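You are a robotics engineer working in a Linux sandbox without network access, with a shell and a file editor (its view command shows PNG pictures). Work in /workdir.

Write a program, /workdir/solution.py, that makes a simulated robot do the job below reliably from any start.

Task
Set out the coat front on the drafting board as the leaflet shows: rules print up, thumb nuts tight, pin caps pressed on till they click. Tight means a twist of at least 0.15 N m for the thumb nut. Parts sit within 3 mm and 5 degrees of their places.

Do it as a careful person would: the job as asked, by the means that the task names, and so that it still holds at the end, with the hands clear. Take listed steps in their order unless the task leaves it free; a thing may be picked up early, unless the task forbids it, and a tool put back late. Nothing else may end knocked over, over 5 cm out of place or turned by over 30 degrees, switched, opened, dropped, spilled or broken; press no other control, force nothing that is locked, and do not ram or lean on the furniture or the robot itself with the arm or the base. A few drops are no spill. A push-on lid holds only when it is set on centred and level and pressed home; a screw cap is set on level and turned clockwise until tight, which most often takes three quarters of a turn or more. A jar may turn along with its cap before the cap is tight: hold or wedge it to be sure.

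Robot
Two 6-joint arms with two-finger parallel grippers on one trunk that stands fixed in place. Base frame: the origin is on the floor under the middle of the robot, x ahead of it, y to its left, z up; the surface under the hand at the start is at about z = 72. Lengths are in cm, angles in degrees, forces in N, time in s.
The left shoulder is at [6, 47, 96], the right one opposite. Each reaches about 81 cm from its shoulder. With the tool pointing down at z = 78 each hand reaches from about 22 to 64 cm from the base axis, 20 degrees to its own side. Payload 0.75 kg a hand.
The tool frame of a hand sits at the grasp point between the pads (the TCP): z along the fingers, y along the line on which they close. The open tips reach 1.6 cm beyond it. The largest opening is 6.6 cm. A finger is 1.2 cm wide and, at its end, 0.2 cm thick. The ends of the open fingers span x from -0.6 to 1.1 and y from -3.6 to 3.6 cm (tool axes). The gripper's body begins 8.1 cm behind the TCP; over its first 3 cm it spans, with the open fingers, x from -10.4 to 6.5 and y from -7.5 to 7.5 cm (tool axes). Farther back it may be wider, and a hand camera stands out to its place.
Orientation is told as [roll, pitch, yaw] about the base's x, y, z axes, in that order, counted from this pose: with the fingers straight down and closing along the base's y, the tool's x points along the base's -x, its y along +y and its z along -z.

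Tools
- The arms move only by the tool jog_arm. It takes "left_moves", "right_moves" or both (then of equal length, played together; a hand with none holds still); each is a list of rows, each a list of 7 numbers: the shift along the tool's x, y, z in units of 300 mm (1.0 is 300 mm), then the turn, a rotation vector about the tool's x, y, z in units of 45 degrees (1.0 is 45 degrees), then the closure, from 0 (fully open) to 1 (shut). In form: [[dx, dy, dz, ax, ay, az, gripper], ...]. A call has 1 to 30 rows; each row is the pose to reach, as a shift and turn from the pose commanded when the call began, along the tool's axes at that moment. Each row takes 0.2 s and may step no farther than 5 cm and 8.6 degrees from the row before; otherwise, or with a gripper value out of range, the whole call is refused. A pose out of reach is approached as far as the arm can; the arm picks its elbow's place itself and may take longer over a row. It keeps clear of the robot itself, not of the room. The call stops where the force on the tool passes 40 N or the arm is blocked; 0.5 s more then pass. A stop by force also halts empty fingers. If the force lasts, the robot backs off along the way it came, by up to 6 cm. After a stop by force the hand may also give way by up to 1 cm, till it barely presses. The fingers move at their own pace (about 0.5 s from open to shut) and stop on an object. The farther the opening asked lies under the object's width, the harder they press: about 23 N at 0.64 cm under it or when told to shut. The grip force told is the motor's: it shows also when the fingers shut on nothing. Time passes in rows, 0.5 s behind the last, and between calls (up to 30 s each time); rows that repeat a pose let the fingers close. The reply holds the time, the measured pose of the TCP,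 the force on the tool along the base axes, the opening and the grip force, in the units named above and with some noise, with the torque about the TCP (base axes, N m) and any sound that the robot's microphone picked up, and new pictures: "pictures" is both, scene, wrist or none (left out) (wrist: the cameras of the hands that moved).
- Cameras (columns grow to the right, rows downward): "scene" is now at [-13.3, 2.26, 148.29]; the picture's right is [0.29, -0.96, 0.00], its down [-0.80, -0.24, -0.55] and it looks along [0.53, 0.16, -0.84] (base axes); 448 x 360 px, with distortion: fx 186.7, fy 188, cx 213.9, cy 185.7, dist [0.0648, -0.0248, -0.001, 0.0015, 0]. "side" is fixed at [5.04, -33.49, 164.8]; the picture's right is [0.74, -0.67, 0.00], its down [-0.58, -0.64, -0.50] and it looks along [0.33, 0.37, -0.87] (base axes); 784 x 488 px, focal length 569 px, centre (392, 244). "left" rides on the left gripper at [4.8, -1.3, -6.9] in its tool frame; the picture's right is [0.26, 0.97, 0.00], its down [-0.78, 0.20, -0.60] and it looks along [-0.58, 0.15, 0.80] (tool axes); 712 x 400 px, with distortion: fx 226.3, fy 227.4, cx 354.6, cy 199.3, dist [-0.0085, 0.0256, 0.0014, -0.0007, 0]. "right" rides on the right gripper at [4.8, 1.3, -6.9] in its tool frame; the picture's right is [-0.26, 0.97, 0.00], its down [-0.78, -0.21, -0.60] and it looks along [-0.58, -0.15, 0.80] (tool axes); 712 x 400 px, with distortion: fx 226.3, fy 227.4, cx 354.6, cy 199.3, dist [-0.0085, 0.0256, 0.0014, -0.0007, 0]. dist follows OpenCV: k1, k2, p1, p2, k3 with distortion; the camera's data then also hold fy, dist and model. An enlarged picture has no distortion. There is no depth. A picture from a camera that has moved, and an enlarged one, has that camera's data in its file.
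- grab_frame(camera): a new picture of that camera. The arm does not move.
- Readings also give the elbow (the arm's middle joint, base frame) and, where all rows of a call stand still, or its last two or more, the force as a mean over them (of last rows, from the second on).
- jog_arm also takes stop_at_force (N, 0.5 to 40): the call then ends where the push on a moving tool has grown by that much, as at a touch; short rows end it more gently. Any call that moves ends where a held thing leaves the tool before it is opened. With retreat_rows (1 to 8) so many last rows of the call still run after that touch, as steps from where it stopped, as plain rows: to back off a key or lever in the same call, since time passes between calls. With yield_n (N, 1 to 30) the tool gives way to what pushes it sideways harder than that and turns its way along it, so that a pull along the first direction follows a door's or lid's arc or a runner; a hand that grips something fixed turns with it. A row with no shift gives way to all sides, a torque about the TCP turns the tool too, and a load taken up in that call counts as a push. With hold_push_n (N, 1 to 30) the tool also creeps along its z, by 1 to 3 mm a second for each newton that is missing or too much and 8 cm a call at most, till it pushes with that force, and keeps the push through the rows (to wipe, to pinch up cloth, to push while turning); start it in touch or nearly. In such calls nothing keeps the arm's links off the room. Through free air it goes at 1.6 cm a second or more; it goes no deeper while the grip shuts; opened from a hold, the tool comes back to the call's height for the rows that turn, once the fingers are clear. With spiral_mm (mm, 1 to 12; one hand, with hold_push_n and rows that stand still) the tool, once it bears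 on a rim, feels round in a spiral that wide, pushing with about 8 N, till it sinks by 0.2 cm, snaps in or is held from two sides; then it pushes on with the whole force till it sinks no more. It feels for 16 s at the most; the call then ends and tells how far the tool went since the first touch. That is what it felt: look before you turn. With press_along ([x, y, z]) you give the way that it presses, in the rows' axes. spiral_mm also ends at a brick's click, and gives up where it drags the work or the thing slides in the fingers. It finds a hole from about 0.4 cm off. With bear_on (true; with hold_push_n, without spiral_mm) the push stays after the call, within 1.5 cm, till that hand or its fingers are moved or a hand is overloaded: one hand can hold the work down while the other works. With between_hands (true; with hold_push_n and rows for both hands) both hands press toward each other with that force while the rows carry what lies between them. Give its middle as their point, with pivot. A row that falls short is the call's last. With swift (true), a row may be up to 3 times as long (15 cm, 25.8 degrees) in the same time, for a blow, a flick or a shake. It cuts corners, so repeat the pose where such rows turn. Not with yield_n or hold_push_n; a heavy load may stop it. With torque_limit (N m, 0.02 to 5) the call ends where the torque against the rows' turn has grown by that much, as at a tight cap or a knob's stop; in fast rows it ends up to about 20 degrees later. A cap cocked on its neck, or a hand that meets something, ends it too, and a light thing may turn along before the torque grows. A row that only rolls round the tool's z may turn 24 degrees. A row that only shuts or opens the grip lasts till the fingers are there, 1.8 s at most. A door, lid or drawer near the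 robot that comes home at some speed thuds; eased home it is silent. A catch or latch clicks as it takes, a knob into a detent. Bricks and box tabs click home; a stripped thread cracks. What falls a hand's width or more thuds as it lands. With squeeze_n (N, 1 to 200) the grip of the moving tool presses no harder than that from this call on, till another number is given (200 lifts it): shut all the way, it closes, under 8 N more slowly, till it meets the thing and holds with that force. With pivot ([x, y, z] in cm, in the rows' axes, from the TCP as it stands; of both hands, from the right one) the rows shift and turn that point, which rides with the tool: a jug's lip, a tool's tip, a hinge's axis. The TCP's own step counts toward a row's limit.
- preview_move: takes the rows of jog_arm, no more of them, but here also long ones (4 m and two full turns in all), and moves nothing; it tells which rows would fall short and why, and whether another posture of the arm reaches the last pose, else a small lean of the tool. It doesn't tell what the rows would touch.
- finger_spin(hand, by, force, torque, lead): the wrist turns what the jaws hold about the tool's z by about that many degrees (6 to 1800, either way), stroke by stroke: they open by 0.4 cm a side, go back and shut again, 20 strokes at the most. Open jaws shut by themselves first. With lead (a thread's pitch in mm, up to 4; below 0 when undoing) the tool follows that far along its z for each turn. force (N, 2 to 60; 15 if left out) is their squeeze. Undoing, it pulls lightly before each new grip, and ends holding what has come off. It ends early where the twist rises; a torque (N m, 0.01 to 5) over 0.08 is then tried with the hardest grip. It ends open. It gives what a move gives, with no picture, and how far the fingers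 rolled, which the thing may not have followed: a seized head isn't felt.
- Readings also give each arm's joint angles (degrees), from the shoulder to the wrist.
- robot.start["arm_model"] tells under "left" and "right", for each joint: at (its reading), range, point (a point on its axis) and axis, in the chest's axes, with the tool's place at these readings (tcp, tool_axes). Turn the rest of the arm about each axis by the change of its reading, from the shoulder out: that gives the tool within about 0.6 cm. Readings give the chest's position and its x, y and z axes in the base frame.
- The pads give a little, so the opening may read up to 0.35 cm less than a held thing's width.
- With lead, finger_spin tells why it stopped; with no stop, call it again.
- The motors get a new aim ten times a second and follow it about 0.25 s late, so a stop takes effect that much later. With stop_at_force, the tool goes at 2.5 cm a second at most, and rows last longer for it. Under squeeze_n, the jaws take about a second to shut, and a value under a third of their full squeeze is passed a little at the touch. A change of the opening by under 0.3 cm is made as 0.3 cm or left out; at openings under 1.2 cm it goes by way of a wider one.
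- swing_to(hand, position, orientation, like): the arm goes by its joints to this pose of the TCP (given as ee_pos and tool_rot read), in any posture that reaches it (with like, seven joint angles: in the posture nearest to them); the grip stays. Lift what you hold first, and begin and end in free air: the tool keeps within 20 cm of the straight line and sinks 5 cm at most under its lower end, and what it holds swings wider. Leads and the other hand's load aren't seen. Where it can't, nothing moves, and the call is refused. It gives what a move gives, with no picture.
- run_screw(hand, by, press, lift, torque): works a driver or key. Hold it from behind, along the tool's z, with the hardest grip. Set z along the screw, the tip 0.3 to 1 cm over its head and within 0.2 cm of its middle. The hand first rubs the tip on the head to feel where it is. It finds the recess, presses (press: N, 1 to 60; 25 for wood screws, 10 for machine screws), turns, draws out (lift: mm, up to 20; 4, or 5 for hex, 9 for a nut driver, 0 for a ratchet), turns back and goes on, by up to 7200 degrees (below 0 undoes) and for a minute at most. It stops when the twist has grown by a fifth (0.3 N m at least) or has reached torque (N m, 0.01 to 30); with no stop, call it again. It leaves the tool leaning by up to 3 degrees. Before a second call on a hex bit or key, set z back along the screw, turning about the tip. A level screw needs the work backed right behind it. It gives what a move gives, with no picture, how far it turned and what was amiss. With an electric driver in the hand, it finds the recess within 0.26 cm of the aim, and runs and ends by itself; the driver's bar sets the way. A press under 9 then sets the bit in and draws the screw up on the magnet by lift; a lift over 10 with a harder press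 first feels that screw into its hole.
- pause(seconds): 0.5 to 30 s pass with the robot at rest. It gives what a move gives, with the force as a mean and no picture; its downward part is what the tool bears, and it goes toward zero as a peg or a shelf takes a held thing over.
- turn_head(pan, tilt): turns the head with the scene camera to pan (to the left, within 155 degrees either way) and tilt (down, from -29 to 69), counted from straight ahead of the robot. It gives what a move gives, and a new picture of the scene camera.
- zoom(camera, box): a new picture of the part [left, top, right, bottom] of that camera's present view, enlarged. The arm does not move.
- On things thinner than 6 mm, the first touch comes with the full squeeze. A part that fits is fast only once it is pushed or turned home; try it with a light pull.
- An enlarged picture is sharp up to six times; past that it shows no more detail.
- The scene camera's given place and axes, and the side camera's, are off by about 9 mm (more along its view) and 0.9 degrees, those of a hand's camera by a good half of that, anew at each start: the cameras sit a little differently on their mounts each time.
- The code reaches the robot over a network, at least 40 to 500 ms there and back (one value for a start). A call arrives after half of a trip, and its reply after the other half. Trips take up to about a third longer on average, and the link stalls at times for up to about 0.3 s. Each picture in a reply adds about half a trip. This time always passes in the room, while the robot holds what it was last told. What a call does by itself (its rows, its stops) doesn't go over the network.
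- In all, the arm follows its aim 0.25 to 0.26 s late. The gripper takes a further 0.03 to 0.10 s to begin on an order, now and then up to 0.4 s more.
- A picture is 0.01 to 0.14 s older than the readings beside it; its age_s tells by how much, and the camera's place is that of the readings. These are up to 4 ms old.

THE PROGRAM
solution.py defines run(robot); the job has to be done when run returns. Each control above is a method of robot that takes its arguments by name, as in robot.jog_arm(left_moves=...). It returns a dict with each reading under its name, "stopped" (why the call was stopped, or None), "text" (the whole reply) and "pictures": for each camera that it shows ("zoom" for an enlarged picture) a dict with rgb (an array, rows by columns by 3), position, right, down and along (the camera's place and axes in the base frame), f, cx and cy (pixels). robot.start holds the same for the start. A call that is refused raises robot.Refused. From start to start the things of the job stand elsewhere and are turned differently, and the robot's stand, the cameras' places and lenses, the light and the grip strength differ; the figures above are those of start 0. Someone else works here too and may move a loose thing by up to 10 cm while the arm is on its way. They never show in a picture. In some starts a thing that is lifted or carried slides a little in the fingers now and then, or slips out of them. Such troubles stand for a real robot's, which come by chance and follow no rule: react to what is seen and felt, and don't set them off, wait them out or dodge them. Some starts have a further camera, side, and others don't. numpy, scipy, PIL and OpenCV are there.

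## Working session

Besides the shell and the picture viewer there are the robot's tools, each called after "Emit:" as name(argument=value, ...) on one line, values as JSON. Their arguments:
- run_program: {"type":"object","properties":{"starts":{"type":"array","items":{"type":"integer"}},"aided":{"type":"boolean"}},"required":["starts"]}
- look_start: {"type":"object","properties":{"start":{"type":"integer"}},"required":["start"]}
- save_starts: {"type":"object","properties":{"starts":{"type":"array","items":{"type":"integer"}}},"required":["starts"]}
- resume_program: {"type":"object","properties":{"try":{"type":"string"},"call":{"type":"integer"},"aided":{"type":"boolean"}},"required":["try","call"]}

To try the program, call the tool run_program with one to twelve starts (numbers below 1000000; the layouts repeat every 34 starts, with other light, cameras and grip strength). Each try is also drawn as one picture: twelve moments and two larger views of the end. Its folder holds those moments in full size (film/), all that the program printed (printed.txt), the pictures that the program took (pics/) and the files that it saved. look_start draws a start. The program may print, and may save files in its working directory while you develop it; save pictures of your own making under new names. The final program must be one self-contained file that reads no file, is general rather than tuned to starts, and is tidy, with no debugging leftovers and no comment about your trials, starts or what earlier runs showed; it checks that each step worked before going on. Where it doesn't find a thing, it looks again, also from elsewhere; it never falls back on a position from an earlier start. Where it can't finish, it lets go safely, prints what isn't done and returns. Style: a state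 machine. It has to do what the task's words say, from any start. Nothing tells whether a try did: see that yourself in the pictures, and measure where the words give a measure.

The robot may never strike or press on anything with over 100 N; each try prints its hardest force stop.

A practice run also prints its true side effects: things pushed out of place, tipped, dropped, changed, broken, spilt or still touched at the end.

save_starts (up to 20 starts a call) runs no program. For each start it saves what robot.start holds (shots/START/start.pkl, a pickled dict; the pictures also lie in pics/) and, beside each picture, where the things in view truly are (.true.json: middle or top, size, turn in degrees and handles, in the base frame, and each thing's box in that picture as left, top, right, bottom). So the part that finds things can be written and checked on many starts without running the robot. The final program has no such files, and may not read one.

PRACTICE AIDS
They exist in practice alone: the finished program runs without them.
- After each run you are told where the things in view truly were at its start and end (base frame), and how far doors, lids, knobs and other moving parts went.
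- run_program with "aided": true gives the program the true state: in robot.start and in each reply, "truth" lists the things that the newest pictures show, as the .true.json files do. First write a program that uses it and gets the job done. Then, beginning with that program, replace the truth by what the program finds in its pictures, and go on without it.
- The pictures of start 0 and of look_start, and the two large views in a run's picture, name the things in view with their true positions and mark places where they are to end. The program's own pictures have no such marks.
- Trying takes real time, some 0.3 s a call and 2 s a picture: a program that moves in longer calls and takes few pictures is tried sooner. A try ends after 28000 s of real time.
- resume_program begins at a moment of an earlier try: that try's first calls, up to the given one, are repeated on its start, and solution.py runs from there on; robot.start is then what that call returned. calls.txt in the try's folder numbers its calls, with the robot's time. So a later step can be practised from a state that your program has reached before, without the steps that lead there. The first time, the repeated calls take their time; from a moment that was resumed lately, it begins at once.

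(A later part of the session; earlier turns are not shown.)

```bash
cd /workdir && sed -n 420,853p src/80_job.py
```

```text
    def __init__(self, robot):
        self.robot, self.things = robot, []
        self.board = Board(self.things)
        self.hands = Hands(robot, self.board)
        self.places, self.detours, self.place, self.thing, self.move = [], [], None, None, None
        self.misses, self.lost_at, self.seen_at, self.origins, self.inspected = [], None, None, {}, set()
        self.setbacks, self.mishaps_in_a_row = Counter(), 0
        self.home, self.draws = None, 0
        self.state = State.PREPARE

    @property
    def arm(self):
        return self.hands.arm

    def run(self):
        while self.state is not State.END:
            trace_state(self)  #D
            try:
                self.state, self.mishaps_in_a_row = getattr(self, self.state.name.lower())(), 0
            except Exception:
                log('!! MISHAP', traceback.format_exc().splitlines()[-1]); isinstance(sys.exc_info()[1], Mishap) or log('!! CRASH', traceback.format_exc())  #D
                self.mishaps_in_a_row += 1
                if self.state is not State.FINISH:
                    self.state = self.setback(State.RECOVER)
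                elif self.mishaps_in_a_row > 3:
                    self.state = State.REPORT

    def setback(self, state):
        """Counts a setback and goes on with state, unless there have been too many."""
        log('!! SETBACK in', self.state.name, self.place and self.place.shape.name, '->', state.name)  #D
        self.setbacks[self.place] += 1
        return state if self.setbacks[self.place] < PATIENCE else State.FINISH

    def prepare(self):
        """Finds the board, and calibrates both arms against it."""
        for arm in self.hands.arms:
            arm.swing(self.hands.rest_pose(arm))
        if self.board.T is None and not find_board(self.robot, self.board):
            return State.FINISH
        for arm in self.hands.arms:
            calibrated = calibrate(arm)
            arm.move(raised(arm.tool, 8), self.hands.rest_pose(arm))
            if not calibrated:
                return self.setback(State.PREPARE)
        self.places, self.home = leaflet(self.board, self.hands.arms), self.board.T[:3, 3]
        self.place = self.places[0]
        self.draws = 5 * any(stretch(self.hands.arms, place) > FULL_STRETCH for place in self.places)
        return State.SEARCH

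    def loose(self, shape):
        return [thing for thing in self.things if thing.shape.kind is shape and not thing.place]

    def missing(self):
        lacking = Counter(place.shape for place in self.places)
        lacking.subtract(thing.shape.kind for thing in self.things if thing.quality >= SURE)
        return [shape for shape, count in lacking.items() if count > 0]

    def lookouts(self):
        """Points to look at, from how far, and along which heading: first where a part was lost, then all over."""
        x, y = self.board.T[:2, 3]
        first = [(x, y + step, 23, 0.0) for step in (25, 37, -25, -37, -49, 48)]
        closer = [(x + dx, y + dy, 19, None) for dx, dy in grid([-13, 0, 13], np.arange(-54, 55, 12))]
        if self.lost_at is None:
            return first + sorted(closer, key=lambda spot: abs(spot[1] - y + 36))
        around = [(*self.lost_at[:2], 20, lengthwise) for lengthwise in (0.0, np.pi / 2)]
        return around + sorted(first + closer, key=lambda spot: np.linalg.norm(self.lost_at[:2] - spot[:2]))

    def search(self):
        """Looks over the table till every part is found."""
        for x, y, distance, lengthwise in self.lookouts():
            if not self.missing():
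                break
            point = np.array([x, y, BOARD_Z])
            view = self.hands.view_of(point, distance, lengthwise)
            if view:
                log(keep(view, 'search'), 'search', point, [shape.name for shape in self.missing()])  #D
                self.board.map_table(view, point)
                self.hands.scan(view, point, self.missing())
        self.lost_at, missing = None, self.missing()
        self.forget(lambda thing: thing.quality < SURE and thing.shape.kind not in missing)
        if self.loose(self.place.shape):
            return State.CHOOSE
        self.setbacks[self.place] += PATIENCE // 2
        return self.setback(State.SEARCH)

    def forget(self, is_doubtful):
        self.things[:] = [thing for thing in self.things if thing.place or not is_doubtful(thing)]

    def lose(self, thing):
        self.things.remove(thing)
        self.lost_at = thing.middle

    def draw_closer(self):
        """Draws a board that stands too far off a little way toward the robot."""
        board = self.board.T
        axis, left = board[:3, np.abs(board[0, :2]).argmax()], DRAW - np.linalg.norm(board[:3, 3] - self.home)
        self.draws = (self.draws - 1) * (left > 0.5)
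        if not self.draws:
            return State.CHOOSE
        self.hands.draw_board(-np.sign(axis[0]) * axis * left)
        return State.DRAW_CLOSER

    def choose(self):
        """Picks the next place and a part for it. All nuts are run down before any is tightened."""
        waiting = [place for place in self.detours + self.places if not place.done and not place.given_up]
        finished = {NUT, CAP, PEG} - {place.shape for place in waiting} - self.inspected
        if self.draws:
            return State.DRAW_CLOSER
        if finished:
            self.inspected |= finished
            return State.INSPECT
        if not waiting:
            return State.FINISH
        place = min((place for place in waiting if place.shape is waiting[0].shape), key=lambda place: place.settled and place.shape is NUT)
        if place is not self.place:
            self.place, self.misses = place, []
            self.hands.listen_anew()
        self.thing = next((thing for thing in self.things if thing.place is place), None)
        if self.thing:
            return State.CHECK
        if place.blocker():
            return State.UNCOVER
        if not self.loose(place.shape) or (self.lost_at is not None and self.missing()):
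            return State.SEARCH

        def reluctance(thing):
            stands_high = thing.middle[2] > BOARD_Z + 0.6
            return np.linalg.norm(thing.middle - place.T[:3, 3]) + 50 * (thing.quality < SURE) - 25 * stands_high

        self.thing, self.lost_at = min(self.loose(place.shape), key=reluctance), None
        return State.LOCATE if isinstance(place.shape, Plate) or self.thing.quality < 0.85 or place.move else State.PLAN

    def locate(self):
        """Takes a close look at the part, which may be at its place after all."""
        thing, shape = self.thing, self.thing.shape
        view = self.hands.study(shape, thing.T)
        if not view:
            return State.PLAN
        fit = shape.best_fit(view, thing.T, shape.doubt(thing.T, 0.5, 0.7, 3), 8, (10, 5, 3, 2))
        if isinstance(shape, Round):
            fit = self.hands.examine(view, shape, fit)
        else:
            fit = shape.slid(view, fit) if shape.straight else fit
            if shape.on_table(fit.T):
                fit = shape.laid_flat(view.beneath([self.board]), fit)
            shape, fit = self.hands.upper_face(view, shape, fit)
        log(keep(view, 'locate', fit), shape.name, 'locate %.2f %.2f' % (fit.merit, fit.in_sight), fit.T[:3, 3], tw(twist_between(thing.T, fit.T)))  #D
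        if fit.merit < 0.55:
            self.lose(thing)
            self.hands.scan(view, thing.middle, [shape.kind])
            return self.setback(State.CHOOSE)
        thing.shape, thing.T, thing.quality = shape, at_rest(shape, fit.T), 1.0
        thing.play = SNUG if isinstance(shape, Plate) and shape.on_table(thing.T) else PLAY
        if thing.play == SNUG:
            self.board.map_trays(view, thing.middle)
        if self.place.move and self.place.gap(fit.T) < self.place.highest and not thing.print_down:
            thing.place = self.place
            return self.fastening()
        return State.PLAN

    def plan(self):
        """Decides on the part's next move."""
        arms, thing = self.hands.arms, self.thing
        goals = meeting_poses(arms, self.board, thing) if thing.print_down else self.place.poses
        self.move = first_move(arms, self.board, thing, goals, self.misses)
        if self.move: log('plan', self.move.arm.name, 'final' if self.move.final else 'transfer', self.move.target[:3, 3], 'tilts', [lean(T @ self.move.hold) for T in (self.move.source, self.move.target)], 'hold', self.move.hold[:3, 3], 'sweep', round(self.move.sweep / DEG), np.array(first_move.note))  #D
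        hemmed_in = thing.play == SNUG and len(self.misses) > 1
        return State.PICK if self.move and not hemmed_in else State.MAKE_ROOM

    def make_room(self):
        """Slides a rule to where it can be taken. Failing that, what seems to be in the way is doubted."""
        thing, self.misses = self.thing, []
        way = way_out(self.hands.arms, self.board, thing) if isinstance(thing.shape, Plate) else None
        if way is None:
            self.forget(lambda other: other is not thing and other.quality < 0.85 and thing.covers(other.middle, 5))
            self.board.trays.clear()
            self.setbacks[self.place] += PATIENCE // 4
        else:
            self.hands.slide(thing, way)
        return self.setback(State.LOCATE)

    def pick(self):
        """Looks at the part once more from just above it, and takes it."""
        thing, shape, (arm, source, hold, *_) = self.thing, self.thing.shape, self.move
        grasp = source @ hold
        back = UP - grasp[:3, 2]
        arm.set_opening(shape.width + PLAY + 0.6)
        self.hands.travel(arm, shifted(grasp, 3.2 * back / np.linalg.norm(back)), dwell=1, pictures='wrist')
        prior = shape.doubt(thing.T, 0.35, 0.25, 2 if abs(thing.T[2, 2]) > 0.99 else 5)
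        view = arm.look()
        if thing.play == SNUG:
            view, prior = view.beneath([self.board]), shape.doubt(thing.T, 0.25, 0.08, 0.8)
        fit = self.hands.refit(view, shape, thing.T, prior, (12, 6, 3, 2), either_way=True)
        if fit.merit < 0.45:
            return self.missed(grasp, State.LOCATE)
        thing.T, marks = at_rest(shape, fit.T), np.vstack([shape.middle, shape.holes])
        if np.linalg.norm(apply(thing.T, marks) - apply(source, marks), axis=1).max() > 0.8:
            return self.setback(State.PLAN)
        source = spun(thing.T, source) if isinstance(shape, Round) else thing.T
        grasp, self.move = source @ hold, self.move._replace(source=source)
        self.origins.setdefault(shape.kind, source)
        arm.set_opening(shape.width + thing.play)
        short = self.hands.reach_down(grasp)
        taken = short < shape.leeway + 0.06 * min(len(self.misses), 4) and self.hands.take(thing, raised(grasp, short))
        self.hands.withdraw()
        if not taken:
            return self.missed(grasp, State.LOCATE)
        return State.TURN_OVER if thing.print_down and self.move.final else State.CARRY

    def missed(self, grasp, state):
        self.misses.append(grasp)
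        return self.setback(state)

    def target(self):
        """Where the held part is to go; a round one is turned so that the hand comes there as planned."""
        T = self.board.T @ self.move.target
        return spun(T, T @ self.move.hold @ inv(self.arm.hold)) if isinstance(self.thing.shape, Round) else T

    def turn_back(self):
        """Makes the place where the held part came from its target."""
        self.move = self.move._replace(target=inv(self.board.T) @ self.move.source, final=False)

    def turn_over(self):
        """Holds a rule that lay print down upright, for the other hand to take it from the front and put it down."""
        giver, thing, meeting = self.arm, self.thing, self.target()
        self.turn_back()
        self.hands.travel(giver, meeting @ giver.hold, dwell=1, pictures='wrist')
        self.hands.check_hold()
        thing.T = giver.held
        thing.change_face()
        try:
            move = first_move(self.hands.arms, self.board, thing, self.place.poses, [], giver)
            if move: log('plan', move.arm.name, move.target[:3, 3], 'tilts', [lean(T @ move.hold) for T in (move.source, move.target)], 'hold', move.hold[:3, 3], np.array(first_move.note))  #D
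            if move and self.hands.hand_over(move.arm, move.hold):
                self.move = move._replace(source=self.board.T @ move.target)
        finally:
            if giver.load:
                thing.change_face()
        return self.missed(self.move.source @ self.move.hold, State.CARRY)

    def carry(self):
        """Brings the part over its target, and sees how it sits in the fingers."""
        self.move = self.move._replace(final=self.move.final and self.place in self.places)
        height = self.place.entry + 1.0 if self.move.final else 1.5
        self.hands.travel(self.arm, raised(self.target(), height) @ self.arm.hold, dwell=1, pictures='wrist')
        seen = self.hands.check_hold()
        if not self.move.final:
            return State.SET_DOWN
        if seen or len(self.misses) > 1:
            return State.INSERT
        self.turn_back()
        return self.missed(self.move.source @ self.move.hold, State.CARRY)

    def set_down(self):
        """Puts the part down where it can be taken with another hold."""
        target = self.target()
        self.hands.put_down(target)
        self.thing.T = target
        if self.place in self.detours and self.place.gap(target) < 0.5:
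            self.place.done = True
            return State.CHOOSE
        if self.misses and isinstance(self.thing.shape, Plate):
            return self.setback(State.INSPECT)
        return self.setback(State.LOCATE if self.misses or abs(target[2, 2]) < 0.9 else State.PLAN)

    def insert(self):
        """Lowers the part onto its pins or into its hole, and lets go of it when it is seen to be there.
        Where the camera judges a rule worst, along its length, the aim is varied as long as no pin is caught."""
        arm, place, shape = self.arm, self.place, self.thing.shape
        away = -np.r_[arm.tool[:2, 0], 0] / np.linalg.norm(arm.tool[:2, 0])
        shifts = [0, 0, 0.35, -0.35, 0.65, 0] if isinstance(shape, Plate) else [0] * 6
        for attempt in range(6):
            arm.settle(raised(self.target(), place.entry + 0.35) @ arm.hold, 0.15, 0.7, 2)
            arm.wait(pictures='wrist')
            self.hands.check_hold()
            heights = np.r_[place.entry + 0.2, np.arange(place.entry - 0.1, -0.4, -0.3)]
            self.hands.lower(shifted(self.target(), shifts[0] * away), heights, place.entry + 0.1)
            seen = self.hands.check_hold()
            miss = apply(arm.held, shape.holes) - apply(self.target(), shape.holes)
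            off, heights = np.linalg.norm(miss[:, :2], axis=1).max(), miss[:, 2]
            log('  INSERT', shape.name, attempt, seen, 'shift', shifts[0], 'off %.2f height %.2f of %.2f' % (off, heights.max(), place.caught), miss[:, 2])  #D
            if ((seen or attempt) and off < place.margin and heights.max() < place.caught) or (shape is CAP and self.hands.clicked):
                return self.let_go()
            arm.move(raised(arm.tool, max(0.3, place.entry + 0.6 - heights.min())), pace=1.0, touching=True)
            if attempt and heights.max() > place.entry + 1.2:
                break
            shifts = shifts[int(heights.min() > place.caught):]
        self.turn_back()
        return self.missed(self.move.source @ self.move.hold, State.CARRY)

    def let_go(self):
        """The part has reached its place; a nut stays in the fingers to be screwed on."""
        thing = self.thing
        self.place.receive(thing, self.move)
        if thing.shape is NUT:
            thing.T = self.arm.held
            return State.RUN_DOWN
        thing.T = self.board.T @ self.move.target
        self.hands.loosen()
        self.hands.withdraw()
        return {CAP: State.PRESS, PEG: State.CHECK}.get(thing.shape, State.INSPECT)

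    def fastening(self):
        """The state that follows when the part is at its place."""
        place = self.place
        if place.shape is NUT:
            return State.TIGHTEN if place.settled else State.RUN_DOWN
        place.done = place.settled = place.shape is not CAP
        return State.CHOOSE if place.done else State.PRESS

    def check(self):
        """Looks whether the part, which the hand has left, is at its place; a rule that hangs is pressed down."""
        place, thing, shape = self.place, self.thing, self.thing.shape
        threaded = shape is NUT and thing.T[2, 3] < place.T[2, 3] + 0.5
        view = None if threaded else self.hands.study(shape, thing.T)
        if not view:
            return self.fastening()
        if isinstance(shape, Plate) and place.settled:
            return self.fastening() if self.hands.bears_out(view, thing) else self.displaced()
        fit = self.hands.refit(view, shape, thing.T, shape.doubt(thing.T, 0.15, 0.3, 1.5), either_way=True)
        gap, self.seen_at = place.gap(fit.T) if fit.merit > (0.35 if isinstance(shape, Plate) else 0.5) else np.inf, fit.T
        log('CHECK', shape.name, '%.2f' % fit.merit, ((apply(fit.T, shape.holes) - apply(thing.T, shape.holes)) * 10).ravel())  #D
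        if isinstance(shape, Plate) and HANGS < gap < np.inf:
            if place.highest_pin(fit.T) in place.felt_down and gap < 2 * HANGS:
                return self.fastening()
            if place.presses < 4:
                return State.PRESS
        return self.fastening() if gap < place.highest or (place.settled and shape is NUT) else self.displaced()

    def displaced(self):
        """The part isn't at its place, and counts as loose again."""
        self.thing.place = None
        return self.setback(State.CHOOSE if self.place.blocker() else State.LOCATE)

    def inspect(self):
        """Looks over the whole board. Rules and pegs that don't show where they were put are to be checked again."""
        view = self.hands.view_of(self.board.T[:3, 3], 21, heading(self.board.T[:2, 0]))
        if view: log(keep(view, 'inspect'), 'inspect')  #D
        for thing in self.things:
            if thing.place and thing.place.done and thing.shape is PEG:
                thing.place.done = thing is self.thing
            elif thing.place and thing.place.done and isinstance(thing.shape, Plate) and view:
                thing.place.done = self.hands.bears_out(view, thing)
        return State.CHOOSE

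    def uncover(self):
        """Sends a rule that lies over the place back to where it was found. What is screwed or clicked on has to stay."""
        blocker = self.place.blocker()
        if isinstance(blocker.shape, Plate):
            origin = inv(self.board.T) @ self.origins[blocker.shape]
            self.detours.append(Place(self.board, blocker.shape, *origin[:3, 3], heading(origin[:2, 0])))
            blocker.place.done, blocker.place = False, None
        else:
            self.place.given_up = True
        return self.setback(State.CHOOSE)

    def run_down(self):
        """Screws the nut on till it nearly touches the rule."""
        height, stuck = self.hands.screw(self.thing, 0.15)
        if height > 0.15 and not stuck:
            return self.setback(State.CHECK)
        if height > 0.5:
            self.thing.place, self.move = None, self.place.move._replace(source=self.thing.T)
            return self.setback(State.PICK)
        self.place.settled = True
        return State.CHOOSE

    def tighten(self):
        """Turns the nut on till it withstands the twist."""
        height, stuck = self.hands.screw(self.thing, -np.inf)
        self.place.done = stuck and height < 0.35
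        return State.CHOOSE if self.place.done else self.setback(State.TIGHTEN)

    def press(self):
        """Presses a cap on till it clicks, or a rule down beside a pin, and feels whether it is down."""
        place, thing, shape = self.place, self.thing, self.thing.shape
        top = place.T[2, 3] + shape.height
        if shape is CAP:
            if not self.hands.clicked:
                self.hands.press(thing, apply(place.T, [UP * (CAP.height + 0.1)]), (10, 6, 4, 4, 3, 3, 3, 3, 3, 3), top - 0.8)
            place.done = self.hands.clicked
            return State.CHOOSE if place.done else self.setback(State.CHECK)
        place.presses += 1
        pin = place.highest_pin(self.seen_at)
        points = apply(self.seen_at, np.c_[shape.spine, np.full(len(shape.spine), shape.height)])
        apart = np.linalg.norm(points - apply(self.board.T, np.r_[pin, 0]), axis=1)
        gap = self.hands.press(thing, points[np.argsort(apart)[:4]], (4, 4, 2), top + SEATED) - top
        log('  TOUCH', shape.name, pin, '%.2f' % gap)  #D
        if gap < SEATED:
            place.felt_down.add(pin)
        return State.CHECK

    def recover(self):
        """After a mishap: lets go of a part that is stuck or gone, backs off, and takes up the work again."""
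        arm, thing = self.arm, self.thing
        if not self.places:
            return State.PREPARE
        if self.move:
            self.misses.append(self.move.source @ self.move.hold)
        if arm.load and (thing.place or self.mishaps_in_a_row > 1 or arm.opening < thing.shape.width - 1.0
                         or np.linalg.norm(arm.held[:3, 3] - self.move.source[:3, 3]) < 1.5):
            self.hands.loosen()
            if not thing.place:
                self.lose(thing)
        arm.move(raised(arm.tool, 4), pace=2.0, touching=True)
        arm.swing(arm.told)
        return State.CARRY if arm.load else State.INSPECT

    def finish(self):
        """Puts back what is still in the hand, and takes the hands clear."""
        arm = self.arm
        if arm and arm.load and not self.thing.place and self.mishaps_in_a_row < 2:
            self.turn_back()
            self.hands.travel(arm, raised(self.target(), 1.5) @ arm.hold)
            self.hands.put_down(self.target())
        if arm and arm.load:
            self.hands.loosen()
        self.hands.park()
        return State.REPORT

    def report(self):
        undone = Counter(place.shape.name for place in self.places if not place.done)
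        if not self.places:
            print('Nothing is done: the drafting board could not be made out.')
        elif undone:
            print('Not done:', ', '.join(f'{count} x {name}' for name, count in undone.items()))
        else:
            print('The coat front is set out.')
        return State.END


def run(robot):
    return debug_run(robot)  #D
    Job(robot).run()
```

```bash
cd /workdir && cat src/40_arm.py src/45_setup.py
```

```text
# ----------------------------------------------------------------------------
# One arm: calibration against the board, and motion that allows for joint friction
# ----------------------------------------------------------------------------

SHOULDER = np.array([6.0, 47.0, 96.0])  # the left one
FULL_OPENING = 6.6
WRIST_SPAN = 60.2
JOINT_RANGE = np.array([[-174, -103, 18, -174, -104, -174], [174, 69.8, 177, 174, 125, 174]]) * DEG
JOINT_STIFFNESS = np.array([34000, 34000, 34000, 6000, 6000, 6000])  # N cm for each radian


class Mishap(Exception):
    """Something went wrong on the way: the hand met an obstacle or lost what it held."""


class Resistance(Mishap):
    """A turn has met the torque that it was to stop at."""


class Slip(Mishap):
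    """The part has left the fingers."""


class Calibration:
    """Joint offsets, camera mount and base offset of one arm, from its pictures of the board."""
    SPREAD = np.r_[np.full(6, 2.5 * DEG), np.full(3, 0.5), np.full(3, 0.6 * DEG),
                   1.5, 1.5, 1.0, 0.4 * DEG, 0.4 * DEG, 2 * DEG]
    MISFIT = np.linalg.inv(stiffness(0.04, 0.1))

    def __init__(self, shoulder):
        self.shoulder = shoulder
        self.x = np.zeros(18)
        self.sightings = []
        self.local = None

    def base(self):
        return nudged(flat(*self.shoulder), self.x[12:]) @ flat(*-self.shoulder)

    def modelled(self, q):
        return self.base() @ forward(self.shoulder, q + self.x[:6])[0]

    def leftover(self, T):
        """What the last picture showed beyond the model; it fades with the distance from there."""
        if self.local is None:
            return np.zeros(6)
        where, twist = self.local
        apart = twist_between(where, T)
        return twist * np.exp(-(apart[:3] @ apart[:3]) / 12 ** 2 - (apart[3:] @ apart[3:]) / 0.5 ** 2)

    def tool(self, q):
        T = self.modelled(q)
        return nudged(T, self.leftover(T))

    def postures(self, T):
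        """Joint readings and wrist spans for many tool poses."""
        q, span = inverse(self.shoulder, inv(self.base()) @ T)
        return q - self.x[:6], span

    def joints(self, T):
        """The joint readings at which the tool truly has the pose T, or comes nearest to it."""
        return np.clip(self.postures(nudged(T, -self.leftover(T)))[0], *JOINT_RANGE)

    def camera(self, tool, mount):
        return tool @ mount @ nudged(np.eye(4), self.x[6:12])

    def compare(self, sighting):
        """How far a sighting puts the board off, the derivative of that, and its uncertainty."""
        q, mount, seen, covariance, board = sighting
        base, origin = self.base(), board[:3, 3]
        tool, points, axes = forward(self.shoulder, q + self.x[:6])
        tool, points, axes = base @ tool, apply(base, points), axes @ base[:3, :3].T
        camera = self.camera(tool, mount)
        J = np.hstack([np.vstack([np.cross(axes, origin - points).T, axes.T]),
                       twists_about(camera[:3, 3], camera[:3, :3], origin),
                       twists_about(self.shoulder, np.eye(3), origin)])
        lever = twists_about(tool[:3, 3], np.eye(3), origin)
        weight = np.linalg.inv(covariance + lever @ self.MISFIT @ lever.T)
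        return twist_between(camera @ seen, board), J, weight, lever

    def learn(self, view, fit, board):
        covariance = np.linalg.inv(fit.information + stiffness(20, 60))
        sighting = (view.q, view.mount, inv(view.camera) @ fit.T, covariance, board)
        self.sightings = self.sightings[:14] + self.sightings[14:][-40:] + [sighting]
        for _ in range(3 if len(self.sightings) < 14 else 1):
            A, b = np.diag(self.SPREAD ** -2), -self.x / self.SPREAD ** 2
            for each in self.sightings:
                miss, J, weight, _ = self.compare(each)
                trust = 1 if len(self.sightings) < 4 else 1 / (1 + miss @ weight @ miss / 30)
                A += trust * J.T @ weight @ J
                b += trust * J.T @ weight @ miss
            self.x = self.x + np.linalg.solve(A, b)
        miss, _, weight, lever = self.compare(sighting)
        self.local = self.modelled(view.q), self.MISFIT @ lever.T @ weight @ miss


class Slack:
    """How far each joint's command must lead it: its sag under gravity, and friction against its motion."""

    def __init__(self):
        self.x = np.array([[0, 0, -1.3, 0.3], [0, -1.2, -1.3, 0.7], [0, -0.3, 0, 0.45],
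                           [0, 0, 0, 0.15], [0, -0.3, 0, 0.15], [0, 0, 0, 0.25]])[:, [0, 1, 3]] * DEG
        self.P = np.tile(np.diag(np.array([0.05, 0.3, 0.15]) * DEG) ** 2, (6, 1, 1))

    def terms(self, shoulder, q, sense):
        tool, points, axes = forward(shoulder, q)
        masses = [(points[2], 1.0, 2), (points[3], 1.0, 3), ((points[3] + tool[:3, 3]) / 2, 1.6, 5)]
        load = sum(weight * (np.arange(6) < carried_by) * np.einsum('ij,ij->i', axes, np.cross(at - points, -UP))
                   for at, weight, carried_by in masses)
        return np.c_[np.ones(6), load / [1, 150, 60, 16, 16, 1], sense]

    def lead(self, terms):
        return (self.x * terms).sum(1)

    def learn(self, terms, lead, joints):
        for j in np.flatnonzero(joints):
            self.P[j, 0, 0] += (0.05 * DEG) ** 2
            spread = self.P[j] @ terms[j]
            gain = spread / (terms[j] @ spread + (0.1 * DEG) ** 2)
            self.x[j] += gain * (lead[j] - self.x[j] @ terms[j])
            self.P[j] -= np.outer(gain, spread)

    def forget(self):
        self.x[:, 0] = 0
        self.P[:, 0, :] = self.P[:, :, 0] = 0
        self.P[:, 0, 0] = (self.x[:, 2] + 0.1 * DEG) ** 2


class Arm:
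    """Moves one hand to true poses, and takes pictures with it."""

    def __init__(self, robot, name, board):
        self.robot, self.name, self.board = robot, name, board
        self.side = 1 if name == 'left' else -1
        self.shoulder = SHOULDER * [1, self.side, 1]
        self.calibration, self.slack = Calibration(self.shoulder), Slack()
        self.closure, self.clicked = 0.0, False
        self.load = self.hold = self.mount = None
        self.read(robot.start)
        self.lose_command()

    def read(self, reply):
        self.reply = reply
        roll, pitch, yaw = np.array(reply[self.name + '_tool_rot']) * DEG
        self.told = pose(rot(2, yaw) @ rot(1, pitch) @ rot(0, roll) @ DOWNWARD, reply[self.name + '_ee_pos'])
        q = np.array(reply[self.name + '_joint angles'])[[0, 1, 3, 4, 5, 6]] * DEG
        q[[0, 3, 5]] *= -self.side
        exact = inverse(self.shoulder, self.told, np.copysign(1, q[4]))[0]
        self.q = exact if np.abs(exact - q).max() < 0.6 * DEG else q
        self.opening = reply[self.name + '_opening']
        self.force = np.array(reply[self.name + '_contact_force'])

    def call(self, control, **arguments):
        self.read(getattr(self.robot, control)(**arguments))
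        self.clicked |= any(word in str(self.reply.get('heard')) for word in ('snap', 'click'))
        return self.reply

    def lose_command(self):
        """After the robot has set the command itself, it is estimated anew from the readings."""
        self.slack.forget()
        self.command = self.q + self.slack.lead(self.slack.terms(self.shoulder, self.q, np.zeros(6)))

    @property
    def tool(self):
        return self.calibration.tool(self.q)

    @property
    def held(self):
        """The pose of the part in the hand."""
        return self.tool @ inv(self.hold)

    @property
    def lowest(self):
        """The height of the shut fingers' lowest point."""
        return apply(self.tool, finger_points(0))[:, 2].min()

    def set_opening(self, opening):
        self.closure = float(np.clip(1 - opening / FULL_OPENING, 0, 1))

    def grip(self, opening):
        self.set_opening(opening)
        self.wait(2)

    def play(self, commands, **options):
        """Sends joint commands as rows of jog_arm."""
        commands = self.within_limits([np.clip(q, *JOINT_RANGE) for q in commands])
        while commands:
            start = inv(forward(self.shoulder, self.command)[0])
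            steps = [start @ forward(self.shoulder, q)[0] for q in commands[:30]]
            rows = [np.r_[T[:3, 3] / 30, rotvec(T[:3, :3]) / (45 * DEG), self.closure].tolist() for T in steps]
            reply = self.call('jog_arm', **{self.name + '_moves': rows}, **(options if len(commands) <= 30 else {}))
            self.command, commands = commands[:30][-1], commands[30:]
            if reply['stopped'] or 'out of reach' in reply['text']:
                self.lose_command()
                why = str(reply['stopped'] or 'a pose was out of reach')
                raise (Slip if 'left the tool' in why else Resistance if 'torque' in why else Mishap)(why)
        if self.load and self.opening < self.load.shape.width - 1.0:
            raise Slip('the fingers have shut on nothing')

    def route(self, start, goal, pace):
        """Joint angles along a straight line of the TCP, one for each row, easing out at the end."""
        A, B = forward(self.shoulder, start)[0], forward(self.shoulder, goal)[0]
        way = twist_between(A, B)
        length = max(np.linalg.norm(way[:3]) / pace, np.linalg.norm(way[3:]) / (6.5 * DEG),
                     np.abs(goal - start)[[0, 3, 4, 5]].sum() / (7.5 * DEG))
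        if length <= 0.35:
            return [goal]
        count = int(np.ceil(length + 1.2))
        steps = np.minimum(1, np.minimum(np.arange(count) * 0.5 + 0.6, np.arange(count)[::-1] * 0.5 + 0.25))
        path = []
        for share in np.cumsum(steps)[:-1] / steps.sum():
            between = start + share * (goal - start)
            T = forward(self.shoulder, between)[0]
            T[:3, 3] = A[:3, 3] + share * way[:3]
            wrist = T[:3, 3] - HAND * T[:3, 2] - self.shoulder
            T[:3, 3] -= wrist * max(0, 1 - WRIST_SPAN / np.linalg.norm(wrist))
            q = inverse(self.shoulder, T, np.copysign(1, between[4]))[0]
            path.append(between + wrap(q - between))
        return path + [goal]

    def move(self, *goals, pace=4.0, **options):
        """Goes through the true tool poses given; pace is in cm for each row."""
        path = [self.q]
        for goal in goals:
            path += self.route(path[-1], self.calibration.joints(goal), pace)
        self.follow(path[1:], **options)

    def follow(self, path, touching=False, dwell=0, **options):
        """Goes through joint angles, one set for each row; in free air it learns the slack from the outcome."""
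        lead, commands, before = self.command - self.q, [], self.q
        for previous, q in zip([before] + path, path):
            moving = np.abs(q - previous) > 0.025 * DEG
            terms = self.slack.terms(self.shoulder, q, np.sign(q - previous))
            lead = np.where(moving, self.slack.lead(terms), lead)
            commands.append(q + lead)
        self.play(commands + commands[-1:] * dwell, **options)
        if not touching:
            self.slack.learn(terms, self.command - self.q, moving)
        trace_move(self, before, path[-1], terms, moving, not touching)  #D

    def strain(self, point, force):
        """What to add to the joint commands so that a point of the tool bears on something with that much more force."""
        _, points, axes = forward(self.shoulder, self.q + self.calibration.x[:6])
        return np.cross(axes, point - points) @ force / JOINT_STIFFNESS

    def push_down(self, point, newtons):
        self.play([self.command + share * self.strain(point, -newtons * UP) for share in (0.5, 1, 1)])

    def rub(self, point, newtons):
        """Works a point of the tool, which bears on something, to and fro in several directions."""
        strains = [self.strain(point, np.r_[way, 0]) for way in circle((0, 0), newtons, 8)[[0, 2, 1, 3]]]
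        self.play([self.command + share * strain for strain in strains for share in (1, 1, 0, -1, -1, 0)])

    def within_limits(self, commands):
        """Halves the steps that are too long for one row."""
        result, waiting = [self.command], commands[::-1]
        while waiting:
            way = twist_between(forward(self.shoulder, result[-1])[0], forward(self.shoulder, waiting[-1])[0])
            if np.linalg.norm(way[:3]) < 4.7 and np.linalg.norm(way[3:]) < 8 * DEG:
                result.append(waiting.pop())
            else:
                waiting.append((result[-1] + waiting[-1]) / 2)
        return result[1:]

    def settle(self, goal, cm=0.08, degrees=0.6, tries=6):
        """Corrects the pose until the readings agree with the goal."""
        for _ in range(tries):
            miss = twist_between(self.tool, goal)
            if np.linalg.norm(miss[:3]) < cm and np.linalg.norm(miss[3:]) < degrees * DEG:
                return True
            self.move(goal, pace=1.0)
        return False

    def wait(self, rows=1, **options):
        self.play([self.command] * rows, **options)

    def swing(self, T):
        """Goes by the joints to a pose as the robot reads it; this also makes the command known."""
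        R = T[:3, :3] @ DOWNWARD
        angles = np.array([np.arctan2(R[2, 1], R[2, 2]), -np.arcsin(R[2, 0]), np.arctan2(R[1, 0], R[0, 0])])
        q = inverse(self.shoulder, T)[0]
        like = np.insert(q * [-self.side, 1, 1, -self.side, 1, -self.side], 2, 0)
        self.call('swing_to', hand=self.name, position=T[:3, 3].tolist(),
                  orientation=(angles / DEG).tolist(), like=(like / DEG).tolist())
        self.slack.forget()
        self.command = q

    def place_view(self, view):
        view.tool = self.calibration.tool(view.q)
        view.camera = self.calibration.camera(view.tool, view.mount)
        if self.load:
            self.load.T = view.tool @ inv(self.hold)

    def snapshot(self):
        """The hand camera's view, from the last reply if that has one."""
        if self.name not in self.reply.get('pictures', {}):
            self.wait(pictures='wrist')
        view = View(self.reply.pop('pictures')[self.name])
        view.q, view.opening = self.q, self.opening
        view.mount = self.mount = inv(forward(self.shoulder, self.q)[0]) @ view.told
        self.place_view(view)
        return view

    def enlarge(self, view, point, radius):
        """An enlarged picture of what lies within radius of a point; the hand has not moved since view."""
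        half = np.clip(radius * view.focal[0] / max(apply(inv(view.camera), point)[2], 3), 34, 150) * np.array([1.78, 1])
        corner = np.clip(view.project(point) - half, 0, np.array(view.rgb.shape[1::-1]) - 2 * half)
        box = np.r_[corner, corner + 2 * half].astype(int).tolist()
        close = View(self.robot.zoom(camera=self.name, box=box)['pictures']['zoom'])
        drift = view.camera @ inv(view.told) @ close.told @ inv(view.camera)
        close.camera, close.tool, close.opening = drift @ view.camera, drift @ view.tool, view.opening
        return close

    def look(self):
        """A view whose camera pose is corrected by the board, if enough of that is in sight."""
        view = self.snapshot()
        fit = self.board.follow(view)
        if fit.agreeing > 40 and fit.share > 0.55:
            self.calibration.learn(view, fit, self.board.T)
            self.place_view(view)
        view.board_fit = fit  #D
        return view


def comfortable(q, span, longest, shoulder_limit=68.5):
    """Whether postures keep away from the joints' ends and from the singular ones."""
    return ((span < longest) & (np.abs(q[..., 0]) < 150 * DEG) & (q[..., 1] > -70 * DEG) & (q[..., 1] < shoulder_limit * DEG)
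            & (q[..., 2] < 160 * DEG) & (np.abs(q[..., 3]) < 120 * DEG) & (q[..., 4] > 14 * DEG)
            & (q[..., 4] < 120 * DEG) & (np.abs(q[..., 5]) < 168 * DEG))


def find_board(robot, board):
    """Finds the board with the head camera; the world frame is then tied to this pose."""
    for pan, tilt in ((10, 52), (-20, 50), (35, 50), (5, 38)):
        wide = View(robot.turn_head(pan=pan, tilt=tilt)['pictures']['scene'])
        size = np.array(wide.rgb.shape[1::-1])
        for y in (14, -14, 42):
            centre = np.array([46.0, y, BOARD_Z])
            corner = np.clip(wide.project(centre) - size / 5, 0, size * 0.6)
            box = np.r_[corner, corner + size * 0.4].astype(int).tolist()
            view = View(robot.zoom(camera='scene', box=box)['pictures']['zoom'])
            for guess in board.guesses(view, centre, 42)[:4]:
                fit = fit_edges(view, board, guess, stiffness(1, 1), (8, 4, 2))
                log('board', fit.seen, fit.agreeing, fit.T[:3, 3], heading(fit.T[:2, 0]) / DEG)  #D
                if fit.agreeing > 230 and fit.share > 0.55:
                    board.T = flat(*fit.T[:2, 3], BOARD_Z, heading(fit.T[:2, 0]))
                    return True
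    return False


def viewpoints(arm, mount, count):
    """Widely differing, safe tool poses from which the hand camera sees the board."""
    random, board, n = np.random.default_rng(0), arm.board.T, 6000
    ys = sorted([board[1, 3] - 6 * arm.side, 46 * arm.side if arm.side > 0 else -30])
    places = random.uniform([26, ys[0], 82], [board[0, 3] + 4, ys[1], 102], (n, 3))
    angles = random.uniform([-180, -20, -20], [180, 45, 20], (n, 3)) * DEG
    T = poses(tool_down(angles[:, 0], angles[:, 1]) @ rot(0, angles[:, 2]), places)
    q, span = inverse(arm.shoulder, T)
    good = comfortable(q, span, 57.5) & (np.abs(q[:, 3]) < 60 * DEG) & (q[:, 4] > 25 * DEG)
    T, q = T[good], q[good]
    body = carry(T, np.vstack([finger_points(FULL_OPENING)[::3], BODY]))
    rear = arm.board.corners()[:, 0].max()
    good = ((body[..., 2] > 81) & (body[..., 0] < rear - 2) & ((body[..., 0] > 23) | (body[..., 2] > 90))).all(1)
    marks = apply(board, grid(np.linspace(-15, 15, 5), np.linspace(-10, 10, 4), [0]))
    cameras = T @ mount
    seen = np.einsum('nji,nmj->nmi', cameras[:, :3, :3], marks - cameras[:, None, :3, 3])
    x, y = (seen[..., k] / np.maximum(seen[..., 2], 0.01) for k in (0, 1))
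    in_sight = ((np.abs(x) < 1.25) & (y > -0.83) & ((y < -0.1) | ((np.abs(x) < 0.35) & (y < 0.6)))).mean(1)
    sight_line = cameras[:, :3, 3] - board[:3, 3]
    distance = np.linalg.norm(sight_line, axis=1)
    good &= (in_sight > 0.65) & (sight_line[:, 2] > 0.55 * distance) & (distance < 46)
    T, q = T[good], q[good] * [2, 2, 1.5, 1, 1, 0.6]
    chosen = [np.argmin((distance - 30 * in_sight)[good])]
    while len(chosen) < min(count, len(T)):
        chosen.append(np.linalg.norm(q[:, None] - q[chosen], axis=2).min(1).argmax())
    tour = chosen[:1]
    while len(tour) < len(chosen):
        tour.append(min(set(chosen) - set(tour), key=lambda k: np.abs(q[k] - q[tour[-1]]).max()))
    return T[tour]


def calibrate(arm):
    """Shows the board to the hand camera from many postures; False if too few views fit."""
    random = np.random.default_rng(0)
    for T in viewpoints(arm, arm.snapshot().mount, 14):
        arm.move(T, pictures='wrist')
        view = arm.snapshot()
        doubt = 1 / (1 + len(arm.calibration.sightings))
        for attempt in range(25):
            jolt = np.zeros(6) if attempt == 0 else random.normal(size=6) * [2, 2, 1, 0.03, 0.03, 0.05] * doubt ** 0.5
            reaches = (28, 14, 7, 3, 2) if doubt > 0.2 or attempt else (10, 5, 3, 2)
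            fit = fit_edges(view, arm.board, nudged(arm.board.T, jolt), stiffness(1, 2), reaches)
            if fit.agreeing > 120 and fit.share > 0.7:
                arm.calibration.learn(view, fit, arm.board.T)
                break
        if attempt: log(keep(view, 'cal_' + arm.name, fit), arm.name, 'cal', attempt, fit.seen, fit.agreeing)  #D
    log(arm.name, 'x', arm.calibration.x[:6] / DEG, tw(arm.calibration.x[6:12]), tw(arm.calibration.x[12:]), '\n', arm.slack.x.T / DEG)  #D
    return len(arm.calibration.sightings) >= 7
```

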